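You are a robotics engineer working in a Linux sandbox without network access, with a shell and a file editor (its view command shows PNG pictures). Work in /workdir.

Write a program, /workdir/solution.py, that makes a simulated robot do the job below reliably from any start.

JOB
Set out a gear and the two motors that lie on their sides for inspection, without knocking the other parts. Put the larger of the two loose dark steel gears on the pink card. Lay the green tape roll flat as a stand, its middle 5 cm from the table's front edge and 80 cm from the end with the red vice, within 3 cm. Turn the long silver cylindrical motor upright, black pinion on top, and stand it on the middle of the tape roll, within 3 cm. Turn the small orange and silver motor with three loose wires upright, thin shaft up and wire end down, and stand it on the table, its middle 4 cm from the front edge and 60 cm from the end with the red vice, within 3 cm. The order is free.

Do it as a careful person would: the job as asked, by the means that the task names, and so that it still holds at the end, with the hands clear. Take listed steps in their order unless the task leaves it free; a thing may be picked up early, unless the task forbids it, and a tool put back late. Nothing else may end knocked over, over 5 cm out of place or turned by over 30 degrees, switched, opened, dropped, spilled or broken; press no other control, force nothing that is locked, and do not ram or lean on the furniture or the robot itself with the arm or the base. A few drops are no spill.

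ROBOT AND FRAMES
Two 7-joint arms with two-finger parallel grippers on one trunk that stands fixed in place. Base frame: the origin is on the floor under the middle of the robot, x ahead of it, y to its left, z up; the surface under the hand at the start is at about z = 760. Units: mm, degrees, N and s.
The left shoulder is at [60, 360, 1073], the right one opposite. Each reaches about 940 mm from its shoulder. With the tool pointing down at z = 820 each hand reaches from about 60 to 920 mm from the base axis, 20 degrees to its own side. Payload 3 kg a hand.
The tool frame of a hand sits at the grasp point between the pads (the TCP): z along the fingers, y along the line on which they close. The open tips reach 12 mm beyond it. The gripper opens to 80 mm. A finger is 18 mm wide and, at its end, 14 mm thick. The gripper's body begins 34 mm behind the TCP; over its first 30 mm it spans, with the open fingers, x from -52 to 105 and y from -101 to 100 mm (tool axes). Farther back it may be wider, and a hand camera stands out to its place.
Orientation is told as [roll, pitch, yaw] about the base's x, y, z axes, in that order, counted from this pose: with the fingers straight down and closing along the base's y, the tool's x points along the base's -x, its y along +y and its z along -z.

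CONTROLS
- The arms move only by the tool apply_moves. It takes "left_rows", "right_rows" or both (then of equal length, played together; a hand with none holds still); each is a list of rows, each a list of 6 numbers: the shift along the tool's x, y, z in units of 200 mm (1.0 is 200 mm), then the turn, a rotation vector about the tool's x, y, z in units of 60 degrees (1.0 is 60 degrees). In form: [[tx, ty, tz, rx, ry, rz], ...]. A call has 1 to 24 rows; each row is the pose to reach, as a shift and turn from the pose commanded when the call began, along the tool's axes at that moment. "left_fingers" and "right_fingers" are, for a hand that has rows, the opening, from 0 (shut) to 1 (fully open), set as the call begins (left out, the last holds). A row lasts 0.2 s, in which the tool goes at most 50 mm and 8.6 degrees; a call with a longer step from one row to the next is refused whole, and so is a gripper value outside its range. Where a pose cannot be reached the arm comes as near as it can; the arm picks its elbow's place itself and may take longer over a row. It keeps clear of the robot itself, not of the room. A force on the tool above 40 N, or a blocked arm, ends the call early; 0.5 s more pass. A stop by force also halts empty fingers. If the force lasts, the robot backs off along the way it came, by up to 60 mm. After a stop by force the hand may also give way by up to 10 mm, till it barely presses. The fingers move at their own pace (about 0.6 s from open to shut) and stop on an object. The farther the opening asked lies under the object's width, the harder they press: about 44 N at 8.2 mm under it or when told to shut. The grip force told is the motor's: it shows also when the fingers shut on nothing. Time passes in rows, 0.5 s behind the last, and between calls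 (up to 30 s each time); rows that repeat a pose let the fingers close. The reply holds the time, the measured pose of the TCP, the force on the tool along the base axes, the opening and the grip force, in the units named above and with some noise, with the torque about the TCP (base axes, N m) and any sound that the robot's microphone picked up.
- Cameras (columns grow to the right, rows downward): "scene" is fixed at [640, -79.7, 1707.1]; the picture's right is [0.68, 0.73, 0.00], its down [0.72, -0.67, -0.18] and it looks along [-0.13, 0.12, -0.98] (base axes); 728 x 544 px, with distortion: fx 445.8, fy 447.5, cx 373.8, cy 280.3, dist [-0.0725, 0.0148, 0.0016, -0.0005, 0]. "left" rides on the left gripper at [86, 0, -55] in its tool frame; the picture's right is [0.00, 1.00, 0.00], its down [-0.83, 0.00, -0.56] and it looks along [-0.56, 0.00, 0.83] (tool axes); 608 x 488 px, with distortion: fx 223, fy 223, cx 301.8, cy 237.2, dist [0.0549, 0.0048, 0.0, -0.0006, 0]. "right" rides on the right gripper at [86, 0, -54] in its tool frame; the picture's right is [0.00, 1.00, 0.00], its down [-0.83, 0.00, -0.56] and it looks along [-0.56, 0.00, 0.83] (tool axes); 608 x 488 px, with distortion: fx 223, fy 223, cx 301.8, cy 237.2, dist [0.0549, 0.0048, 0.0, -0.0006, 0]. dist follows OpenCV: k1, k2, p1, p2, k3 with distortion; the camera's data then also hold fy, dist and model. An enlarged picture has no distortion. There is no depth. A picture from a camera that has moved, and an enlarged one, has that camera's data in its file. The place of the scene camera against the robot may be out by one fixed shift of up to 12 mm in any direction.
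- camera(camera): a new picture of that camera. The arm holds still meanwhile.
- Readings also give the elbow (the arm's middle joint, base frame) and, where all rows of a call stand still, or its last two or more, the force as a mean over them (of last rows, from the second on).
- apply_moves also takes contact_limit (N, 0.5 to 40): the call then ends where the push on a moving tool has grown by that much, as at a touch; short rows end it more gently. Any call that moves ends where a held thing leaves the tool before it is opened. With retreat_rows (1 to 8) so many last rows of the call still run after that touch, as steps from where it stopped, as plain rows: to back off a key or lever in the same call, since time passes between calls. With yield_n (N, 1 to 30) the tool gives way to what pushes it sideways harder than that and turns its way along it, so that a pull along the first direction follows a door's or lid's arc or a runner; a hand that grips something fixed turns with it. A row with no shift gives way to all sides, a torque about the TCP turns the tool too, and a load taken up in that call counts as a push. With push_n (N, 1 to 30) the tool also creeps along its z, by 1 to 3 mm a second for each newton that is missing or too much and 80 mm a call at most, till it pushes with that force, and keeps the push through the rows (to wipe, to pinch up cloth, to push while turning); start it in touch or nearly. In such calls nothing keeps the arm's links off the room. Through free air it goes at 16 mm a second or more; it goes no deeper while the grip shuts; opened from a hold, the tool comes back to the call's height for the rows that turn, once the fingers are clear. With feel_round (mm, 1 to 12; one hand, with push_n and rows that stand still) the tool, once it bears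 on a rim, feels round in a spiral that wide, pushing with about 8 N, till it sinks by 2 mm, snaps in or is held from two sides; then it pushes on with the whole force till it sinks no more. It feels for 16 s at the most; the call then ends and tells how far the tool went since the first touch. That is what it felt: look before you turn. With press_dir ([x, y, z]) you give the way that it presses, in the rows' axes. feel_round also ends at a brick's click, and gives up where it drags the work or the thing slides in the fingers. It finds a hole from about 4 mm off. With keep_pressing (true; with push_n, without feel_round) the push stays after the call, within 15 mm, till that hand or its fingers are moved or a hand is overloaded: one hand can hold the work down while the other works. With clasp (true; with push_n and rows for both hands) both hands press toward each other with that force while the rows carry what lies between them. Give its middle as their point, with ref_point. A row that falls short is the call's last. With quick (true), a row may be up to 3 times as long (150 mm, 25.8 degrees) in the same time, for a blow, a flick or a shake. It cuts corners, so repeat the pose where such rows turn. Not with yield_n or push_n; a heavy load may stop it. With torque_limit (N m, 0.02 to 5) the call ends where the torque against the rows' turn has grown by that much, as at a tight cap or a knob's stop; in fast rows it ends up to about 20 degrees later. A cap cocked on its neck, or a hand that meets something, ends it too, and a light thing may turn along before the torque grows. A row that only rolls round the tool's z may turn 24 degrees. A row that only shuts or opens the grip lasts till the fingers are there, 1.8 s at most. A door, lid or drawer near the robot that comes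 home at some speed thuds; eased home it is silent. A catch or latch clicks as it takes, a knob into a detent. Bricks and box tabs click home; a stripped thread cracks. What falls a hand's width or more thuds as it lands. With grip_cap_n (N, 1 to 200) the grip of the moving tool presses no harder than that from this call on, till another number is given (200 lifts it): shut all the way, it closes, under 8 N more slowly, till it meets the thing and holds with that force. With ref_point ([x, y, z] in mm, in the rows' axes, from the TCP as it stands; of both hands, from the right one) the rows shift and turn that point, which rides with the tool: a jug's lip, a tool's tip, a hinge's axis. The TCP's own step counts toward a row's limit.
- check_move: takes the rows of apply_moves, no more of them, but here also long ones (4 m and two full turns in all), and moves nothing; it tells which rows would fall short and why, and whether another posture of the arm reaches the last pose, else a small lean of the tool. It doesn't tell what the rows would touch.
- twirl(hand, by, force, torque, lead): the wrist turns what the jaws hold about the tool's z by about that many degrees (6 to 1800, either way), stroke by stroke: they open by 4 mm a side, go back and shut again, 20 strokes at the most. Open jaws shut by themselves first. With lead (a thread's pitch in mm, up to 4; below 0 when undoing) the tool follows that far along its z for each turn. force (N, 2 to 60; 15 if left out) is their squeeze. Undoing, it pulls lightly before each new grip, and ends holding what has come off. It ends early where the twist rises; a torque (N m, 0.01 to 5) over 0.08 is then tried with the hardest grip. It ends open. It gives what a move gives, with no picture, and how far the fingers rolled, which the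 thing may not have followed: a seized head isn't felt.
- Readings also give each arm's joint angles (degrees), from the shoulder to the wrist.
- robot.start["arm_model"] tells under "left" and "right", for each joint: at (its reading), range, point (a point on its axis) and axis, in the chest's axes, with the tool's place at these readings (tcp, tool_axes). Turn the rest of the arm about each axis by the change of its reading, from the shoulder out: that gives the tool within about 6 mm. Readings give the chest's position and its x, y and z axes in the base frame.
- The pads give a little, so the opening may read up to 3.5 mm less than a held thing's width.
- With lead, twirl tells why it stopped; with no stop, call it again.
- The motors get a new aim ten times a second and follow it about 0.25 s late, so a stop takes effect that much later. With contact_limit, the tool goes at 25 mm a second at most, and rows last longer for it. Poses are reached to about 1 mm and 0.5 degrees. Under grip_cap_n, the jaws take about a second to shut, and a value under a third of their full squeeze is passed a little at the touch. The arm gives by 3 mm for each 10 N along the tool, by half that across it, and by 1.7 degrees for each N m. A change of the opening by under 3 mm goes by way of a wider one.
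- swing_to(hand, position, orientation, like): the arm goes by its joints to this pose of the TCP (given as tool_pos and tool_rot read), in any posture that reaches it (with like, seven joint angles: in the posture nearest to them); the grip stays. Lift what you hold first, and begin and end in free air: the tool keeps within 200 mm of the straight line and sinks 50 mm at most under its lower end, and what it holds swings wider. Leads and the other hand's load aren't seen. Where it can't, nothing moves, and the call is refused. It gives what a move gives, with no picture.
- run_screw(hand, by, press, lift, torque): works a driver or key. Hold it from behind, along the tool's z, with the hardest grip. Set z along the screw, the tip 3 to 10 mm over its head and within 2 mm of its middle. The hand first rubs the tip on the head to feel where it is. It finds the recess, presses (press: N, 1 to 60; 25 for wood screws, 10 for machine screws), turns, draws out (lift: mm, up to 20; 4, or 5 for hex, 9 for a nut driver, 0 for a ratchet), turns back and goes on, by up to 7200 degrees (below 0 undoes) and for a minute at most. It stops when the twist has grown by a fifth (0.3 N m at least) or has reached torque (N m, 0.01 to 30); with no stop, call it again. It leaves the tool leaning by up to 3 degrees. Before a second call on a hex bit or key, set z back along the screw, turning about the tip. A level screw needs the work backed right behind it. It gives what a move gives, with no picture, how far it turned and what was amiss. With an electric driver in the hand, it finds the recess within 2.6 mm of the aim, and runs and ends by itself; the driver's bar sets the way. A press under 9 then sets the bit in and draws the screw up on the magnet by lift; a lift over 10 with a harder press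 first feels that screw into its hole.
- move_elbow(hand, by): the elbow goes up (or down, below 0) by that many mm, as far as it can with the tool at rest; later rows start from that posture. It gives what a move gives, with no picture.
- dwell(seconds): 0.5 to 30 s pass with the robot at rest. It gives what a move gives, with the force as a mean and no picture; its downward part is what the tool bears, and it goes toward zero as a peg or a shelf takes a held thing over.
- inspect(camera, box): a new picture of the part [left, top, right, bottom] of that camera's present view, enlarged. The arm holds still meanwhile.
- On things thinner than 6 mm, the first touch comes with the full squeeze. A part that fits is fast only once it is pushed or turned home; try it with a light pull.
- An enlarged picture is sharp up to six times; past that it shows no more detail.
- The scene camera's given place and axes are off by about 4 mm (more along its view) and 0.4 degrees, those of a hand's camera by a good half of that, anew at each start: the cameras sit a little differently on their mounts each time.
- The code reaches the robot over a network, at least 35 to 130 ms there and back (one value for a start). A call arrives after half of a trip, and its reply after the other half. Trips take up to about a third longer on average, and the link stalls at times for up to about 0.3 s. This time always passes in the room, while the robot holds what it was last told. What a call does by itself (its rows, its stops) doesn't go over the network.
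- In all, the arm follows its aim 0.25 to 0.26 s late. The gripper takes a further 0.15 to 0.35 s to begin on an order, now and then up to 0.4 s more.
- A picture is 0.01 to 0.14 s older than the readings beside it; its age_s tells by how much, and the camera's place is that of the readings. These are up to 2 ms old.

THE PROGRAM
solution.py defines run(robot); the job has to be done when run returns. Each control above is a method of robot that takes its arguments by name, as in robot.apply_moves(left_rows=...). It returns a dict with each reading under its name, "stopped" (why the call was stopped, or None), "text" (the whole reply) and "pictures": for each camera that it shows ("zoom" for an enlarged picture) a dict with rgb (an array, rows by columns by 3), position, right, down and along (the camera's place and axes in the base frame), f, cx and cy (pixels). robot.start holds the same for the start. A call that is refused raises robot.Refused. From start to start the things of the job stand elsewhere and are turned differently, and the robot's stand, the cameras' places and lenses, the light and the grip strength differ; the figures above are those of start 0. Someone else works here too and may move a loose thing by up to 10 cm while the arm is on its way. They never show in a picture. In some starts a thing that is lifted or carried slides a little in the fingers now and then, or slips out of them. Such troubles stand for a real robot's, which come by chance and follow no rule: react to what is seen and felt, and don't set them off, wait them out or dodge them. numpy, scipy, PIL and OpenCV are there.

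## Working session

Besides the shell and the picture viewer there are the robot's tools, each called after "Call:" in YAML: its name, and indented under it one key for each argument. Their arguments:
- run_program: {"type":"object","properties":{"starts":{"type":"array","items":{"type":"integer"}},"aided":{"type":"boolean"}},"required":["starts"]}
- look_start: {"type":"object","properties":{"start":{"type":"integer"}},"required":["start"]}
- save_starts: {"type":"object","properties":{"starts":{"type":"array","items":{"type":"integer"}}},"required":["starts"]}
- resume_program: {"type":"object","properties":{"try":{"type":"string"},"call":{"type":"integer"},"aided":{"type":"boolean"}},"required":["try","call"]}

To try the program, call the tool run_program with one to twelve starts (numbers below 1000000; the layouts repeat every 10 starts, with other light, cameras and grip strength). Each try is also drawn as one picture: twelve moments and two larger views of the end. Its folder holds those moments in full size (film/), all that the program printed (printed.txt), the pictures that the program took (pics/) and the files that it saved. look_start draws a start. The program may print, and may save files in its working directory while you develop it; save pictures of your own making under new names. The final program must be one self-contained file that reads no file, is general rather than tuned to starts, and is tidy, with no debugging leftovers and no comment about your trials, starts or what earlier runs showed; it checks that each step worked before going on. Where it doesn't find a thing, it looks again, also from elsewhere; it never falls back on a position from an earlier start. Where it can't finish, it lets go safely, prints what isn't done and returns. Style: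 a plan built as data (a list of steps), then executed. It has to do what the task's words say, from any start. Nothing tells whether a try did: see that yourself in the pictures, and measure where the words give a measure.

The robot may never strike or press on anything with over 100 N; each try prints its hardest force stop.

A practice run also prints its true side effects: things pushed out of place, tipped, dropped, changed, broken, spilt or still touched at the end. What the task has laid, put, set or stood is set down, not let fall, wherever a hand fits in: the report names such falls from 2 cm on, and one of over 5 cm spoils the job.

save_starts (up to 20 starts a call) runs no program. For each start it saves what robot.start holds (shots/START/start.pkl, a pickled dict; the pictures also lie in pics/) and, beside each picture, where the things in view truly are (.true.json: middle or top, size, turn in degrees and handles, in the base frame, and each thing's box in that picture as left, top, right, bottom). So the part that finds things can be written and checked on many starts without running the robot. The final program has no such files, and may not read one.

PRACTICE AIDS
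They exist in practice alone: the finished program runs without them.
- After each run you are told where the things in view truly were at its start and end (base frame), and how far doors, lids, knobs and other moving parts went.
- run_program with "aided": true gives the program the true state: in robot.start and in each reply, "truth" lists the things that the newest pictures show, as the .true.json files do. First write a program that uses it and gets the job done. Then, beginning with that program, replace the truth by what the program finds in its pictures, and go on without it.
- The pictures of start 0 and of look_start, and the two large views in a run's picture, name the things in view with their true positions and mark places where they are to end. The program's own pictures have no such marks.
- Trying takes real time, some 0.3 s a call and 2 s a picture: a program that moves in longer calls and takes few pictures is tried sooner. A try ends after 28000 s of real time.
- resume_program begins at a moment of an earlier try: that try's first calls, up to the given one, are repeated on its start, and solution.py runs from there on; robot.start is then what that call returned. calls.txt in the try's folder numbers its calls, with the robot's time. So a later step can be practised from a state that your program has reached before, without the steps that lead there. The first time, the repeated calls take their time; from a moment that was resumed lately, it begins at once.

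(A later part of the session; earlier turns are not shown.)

View /workdir/v/s.png

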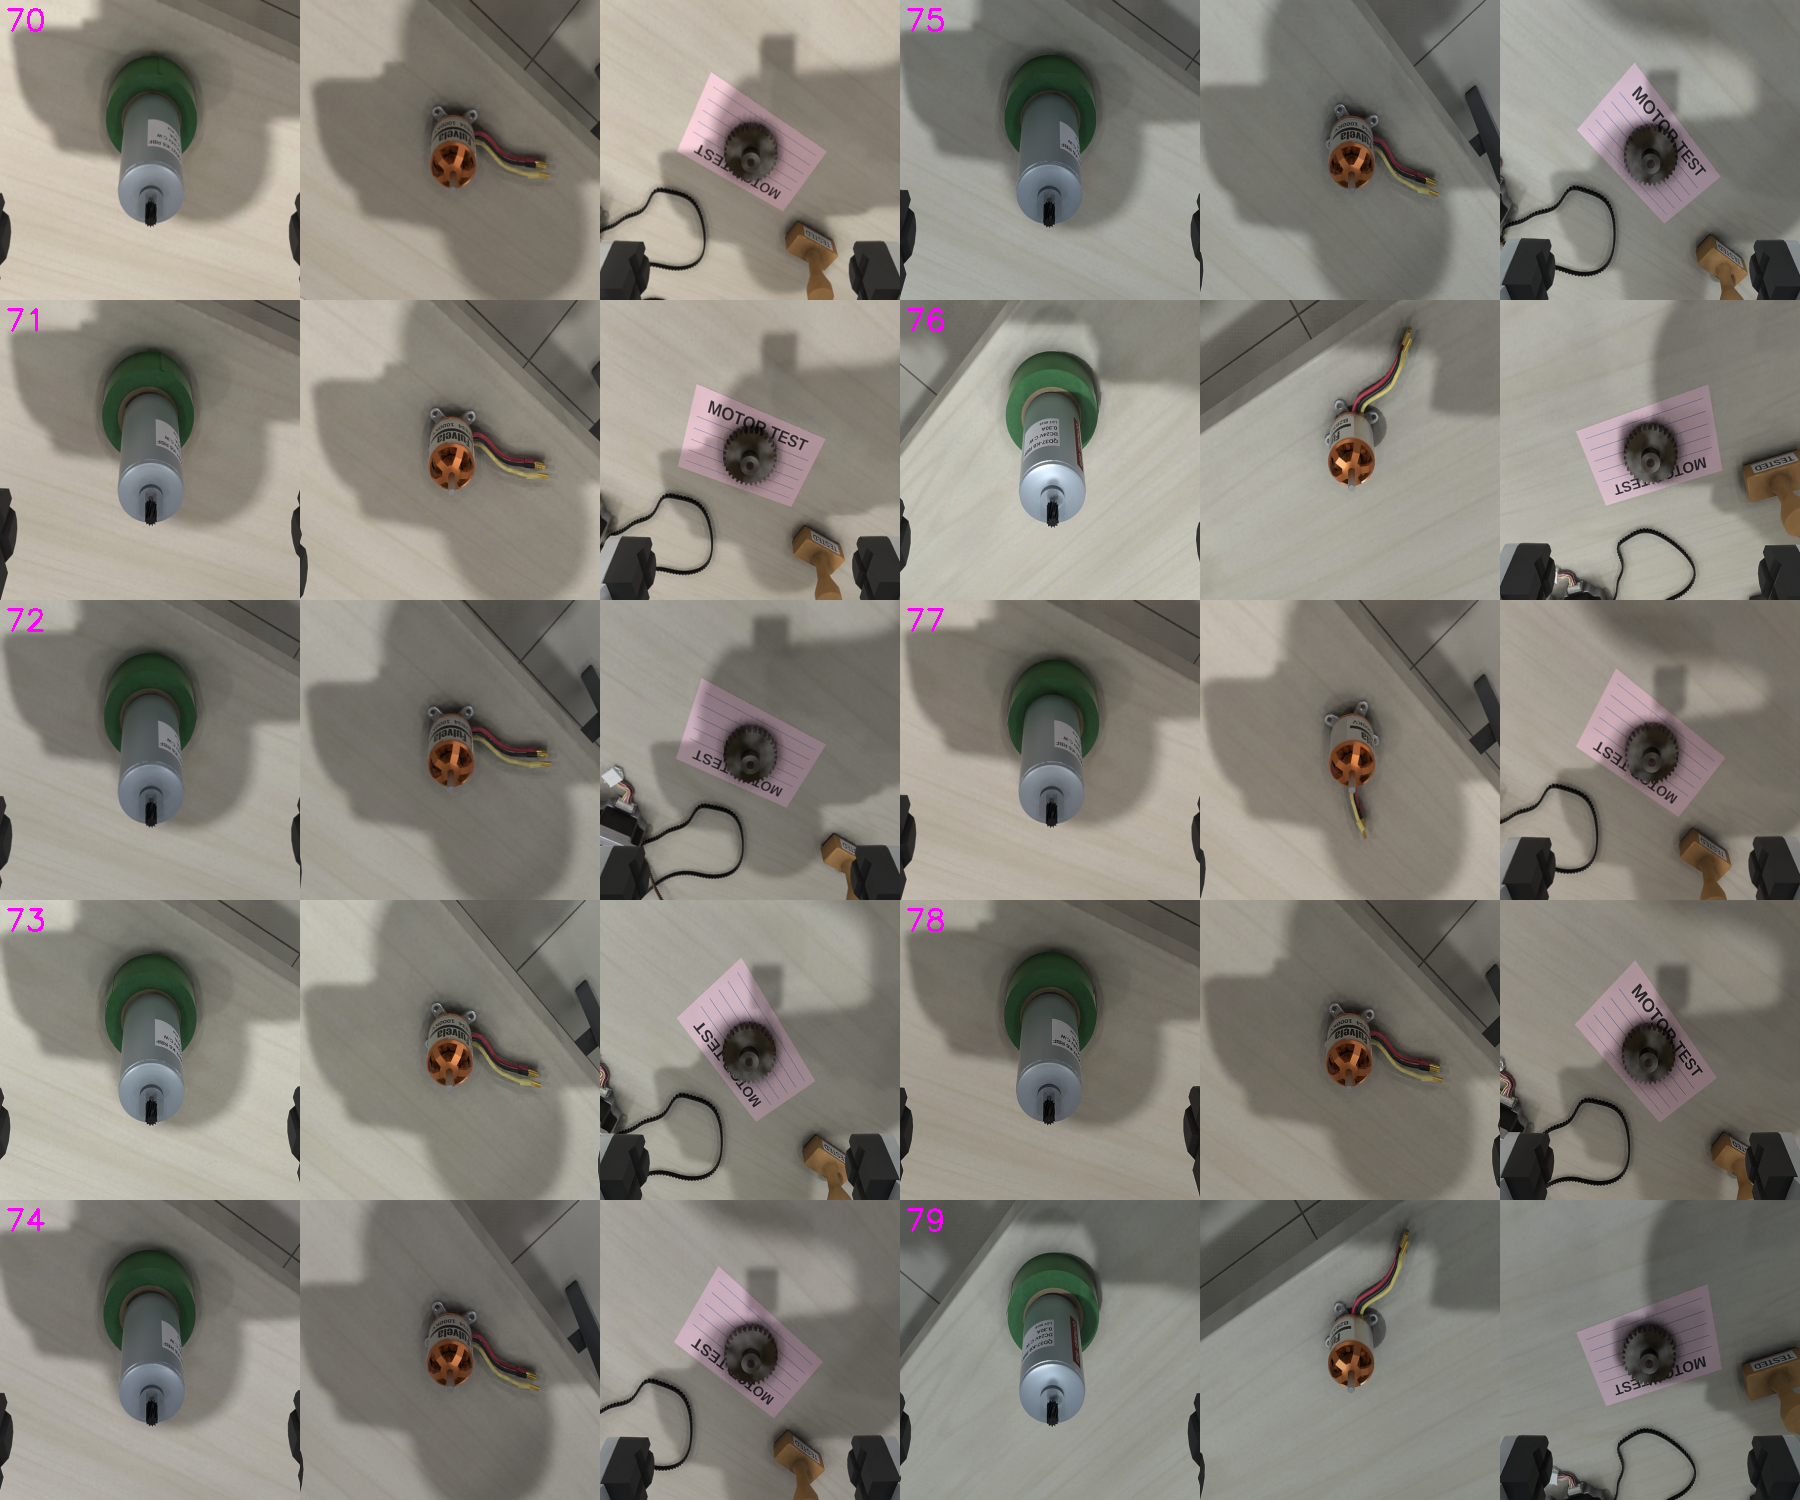

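View /workdir/runs/024_start70/film.png

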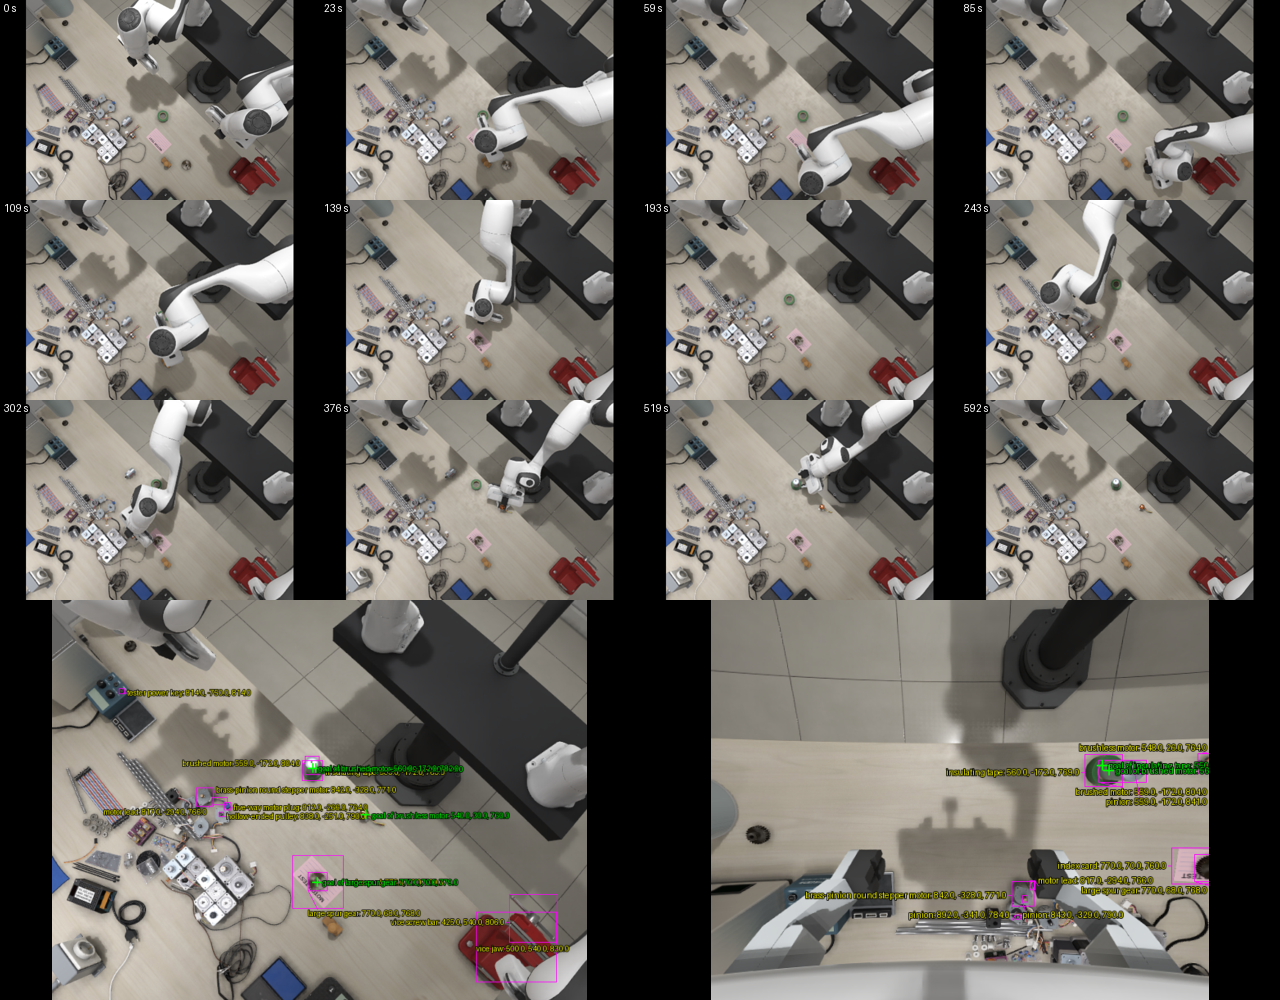

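```bash
cd /workdir && python - <<'E'
for s in (70,71,77):
    L=[l.split() for l in open(f'runs/024_start{s}/calls.txt') if l[0].isdigit()]
    t=[float(l[1]) for l in L]
    out=[];cur=[]
    for i in range(1,len(L)):
        if L[i][3]=='apply_moves': cur.append((L[i][0],round(t[i]-t[i-1],1)))
        else:
            if len(cur)>=6 and cur[0][1]>2.3: print(s,cur[0][0],[d for _,d in cur],L[i][3])
            cur=[]
E
```

```text
70 74 [3.0, 1.6, 1.9, 1.0, 1.8, 1.8, 1.7, 1.6, 1.6, 2.8, 1.9, 1.8, 1.4, 1.5, 2.0] inspect
70 115 [2.8, 1.7, 1.8, 1.0, 2.0, 1.1, 1.7, 1.8, 1.4, 1.3, 1.2] inspect
70 141 [2.8, 1.6, 1.9, 1.0, 2.1, 1.2, 1.8, 1.9, 1.4, 1.2, 1.5] inspect
70 167 [2.8, 1.6, 1.9, 1.0, 1.2, 1.5, 3.1, 1.8, 1.6, 1.4, 1.5, 1.2] inspect
70 205 [3.0, 1.7, 1.8, 1.0, 1.1, 1.6, 1.6, 1.6, 3.0, 2.0, 1.8, 1.5, 1.4, 1.4] inspect
70 244 [3.0, 1.9, 1.9, 1.0, 1.4, 1.5, 1.4, 1.5, 1.4, 3.1, 1.6, 2.2, 1.4, 1.5, 4.0] inspect
70 274 [3.3, 1.8, 1.8, 1.1, 1.8, 1.8, 1.8, 1.3, 1.2] inspect
70 284 [3.8, 2.3, 1.6, 1.9, 1.4, 2.0, 4.0] swing_to
70 324 [3.3, 1.8, 2.0, 1.0, 1.9, 1.8, 1.8, 1.9, 1.4, 2.3, 2.4] inspect
70 357 [3.0, 1.8, 1.8, 1.1, 1.8, 1.8, 1.9, 1.6, 5.4, 1.3] inspect
71 46 [2.7, 1.8, 1.8, 0.9, 1.2, 1.0, 1.8, 1.8, 1.4, 1.6, 1.4] inspect
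71 74 [2.7, 1.7, 1.8, 1.0, 1.1, 1.4, 1.5, 3.1, 1.6, 1.8, 1.3, 1.4, 1.9] inspect
71 112 [2.7, 1.5, 1.8, 1.0, 1.3, 1.4, 1.0, 1.7, 1.8, 1.4, 1.2, 1.1, 1.0] inspect
71 152 [3.0, 1.5, 1.8, 1.0, 1.1, 1.6, 1.5, 1.6, 2.9, 1.8, 1.8, 1.3, 1.4, 1.5] inspect
71 192 [3.2, 1.5, 1.8, 0.9, 1.7, 1.6, 1.6, 1.5, 1.6, 2.6, 1.8, 1.8, 1.3, 1.4, 4.0] inspect
71 223 [3.2, 1.6, 1.8, 0.9, 1.8, 1.7, 1.8, 1.3, 1.2] inspect
71 233 [3.7, 2.0, 1.8, 1.7, 1.4, 2.0, 3.9] swing_to
71 273 [2.9, 1.7, 1.8, 0.9, 1.9, 1.7, 1.9, 1.4, 3.2, 3.1, 1.2] inspect
77 49 [2.7, 1.6, 1.8, 1.0, 1.6, 1.6, 1.5, 3.3, 1.6, 1.6, 1.3, 1.4, 1.2] inspect
77 119 [2.8, 1.6, 1.8, 1.0, 0.9, 1.2, 2.7, 1.8, 1.8, 1.4, 1.8, 5.2, 2.9, 1.2] inspect
77 159 [2.9, 1.6, 1.8, 1.1, 1.9, 1.4, 1.4, 1.4, 3.1, 1.6, 1.8, 1.4, 1.4, 1.6] inspect
77 199 [3.1, 1.6, 1.8, 1.8, 1.2, 1.6, 1.7, 1.4, 1.2, 2.0] inspect
77 224 [3.2, 1.6, 1.8, 1.0, 1.3, 1.4, 2.0, 2.0, 3.0, 2.0, 1.8, 1.4, 1.4, 2.2] inspect
77 253 [3.0, 1.7, 1.8, 1.0, 1.6, 1.7, 1.6, 1.6] inspect
77 299 [2.9, 1.6, 1.8, 1.0, 1.7, 1.8, 1.8, 1.4, 3.2, 3.2, 1.1] inspect
```

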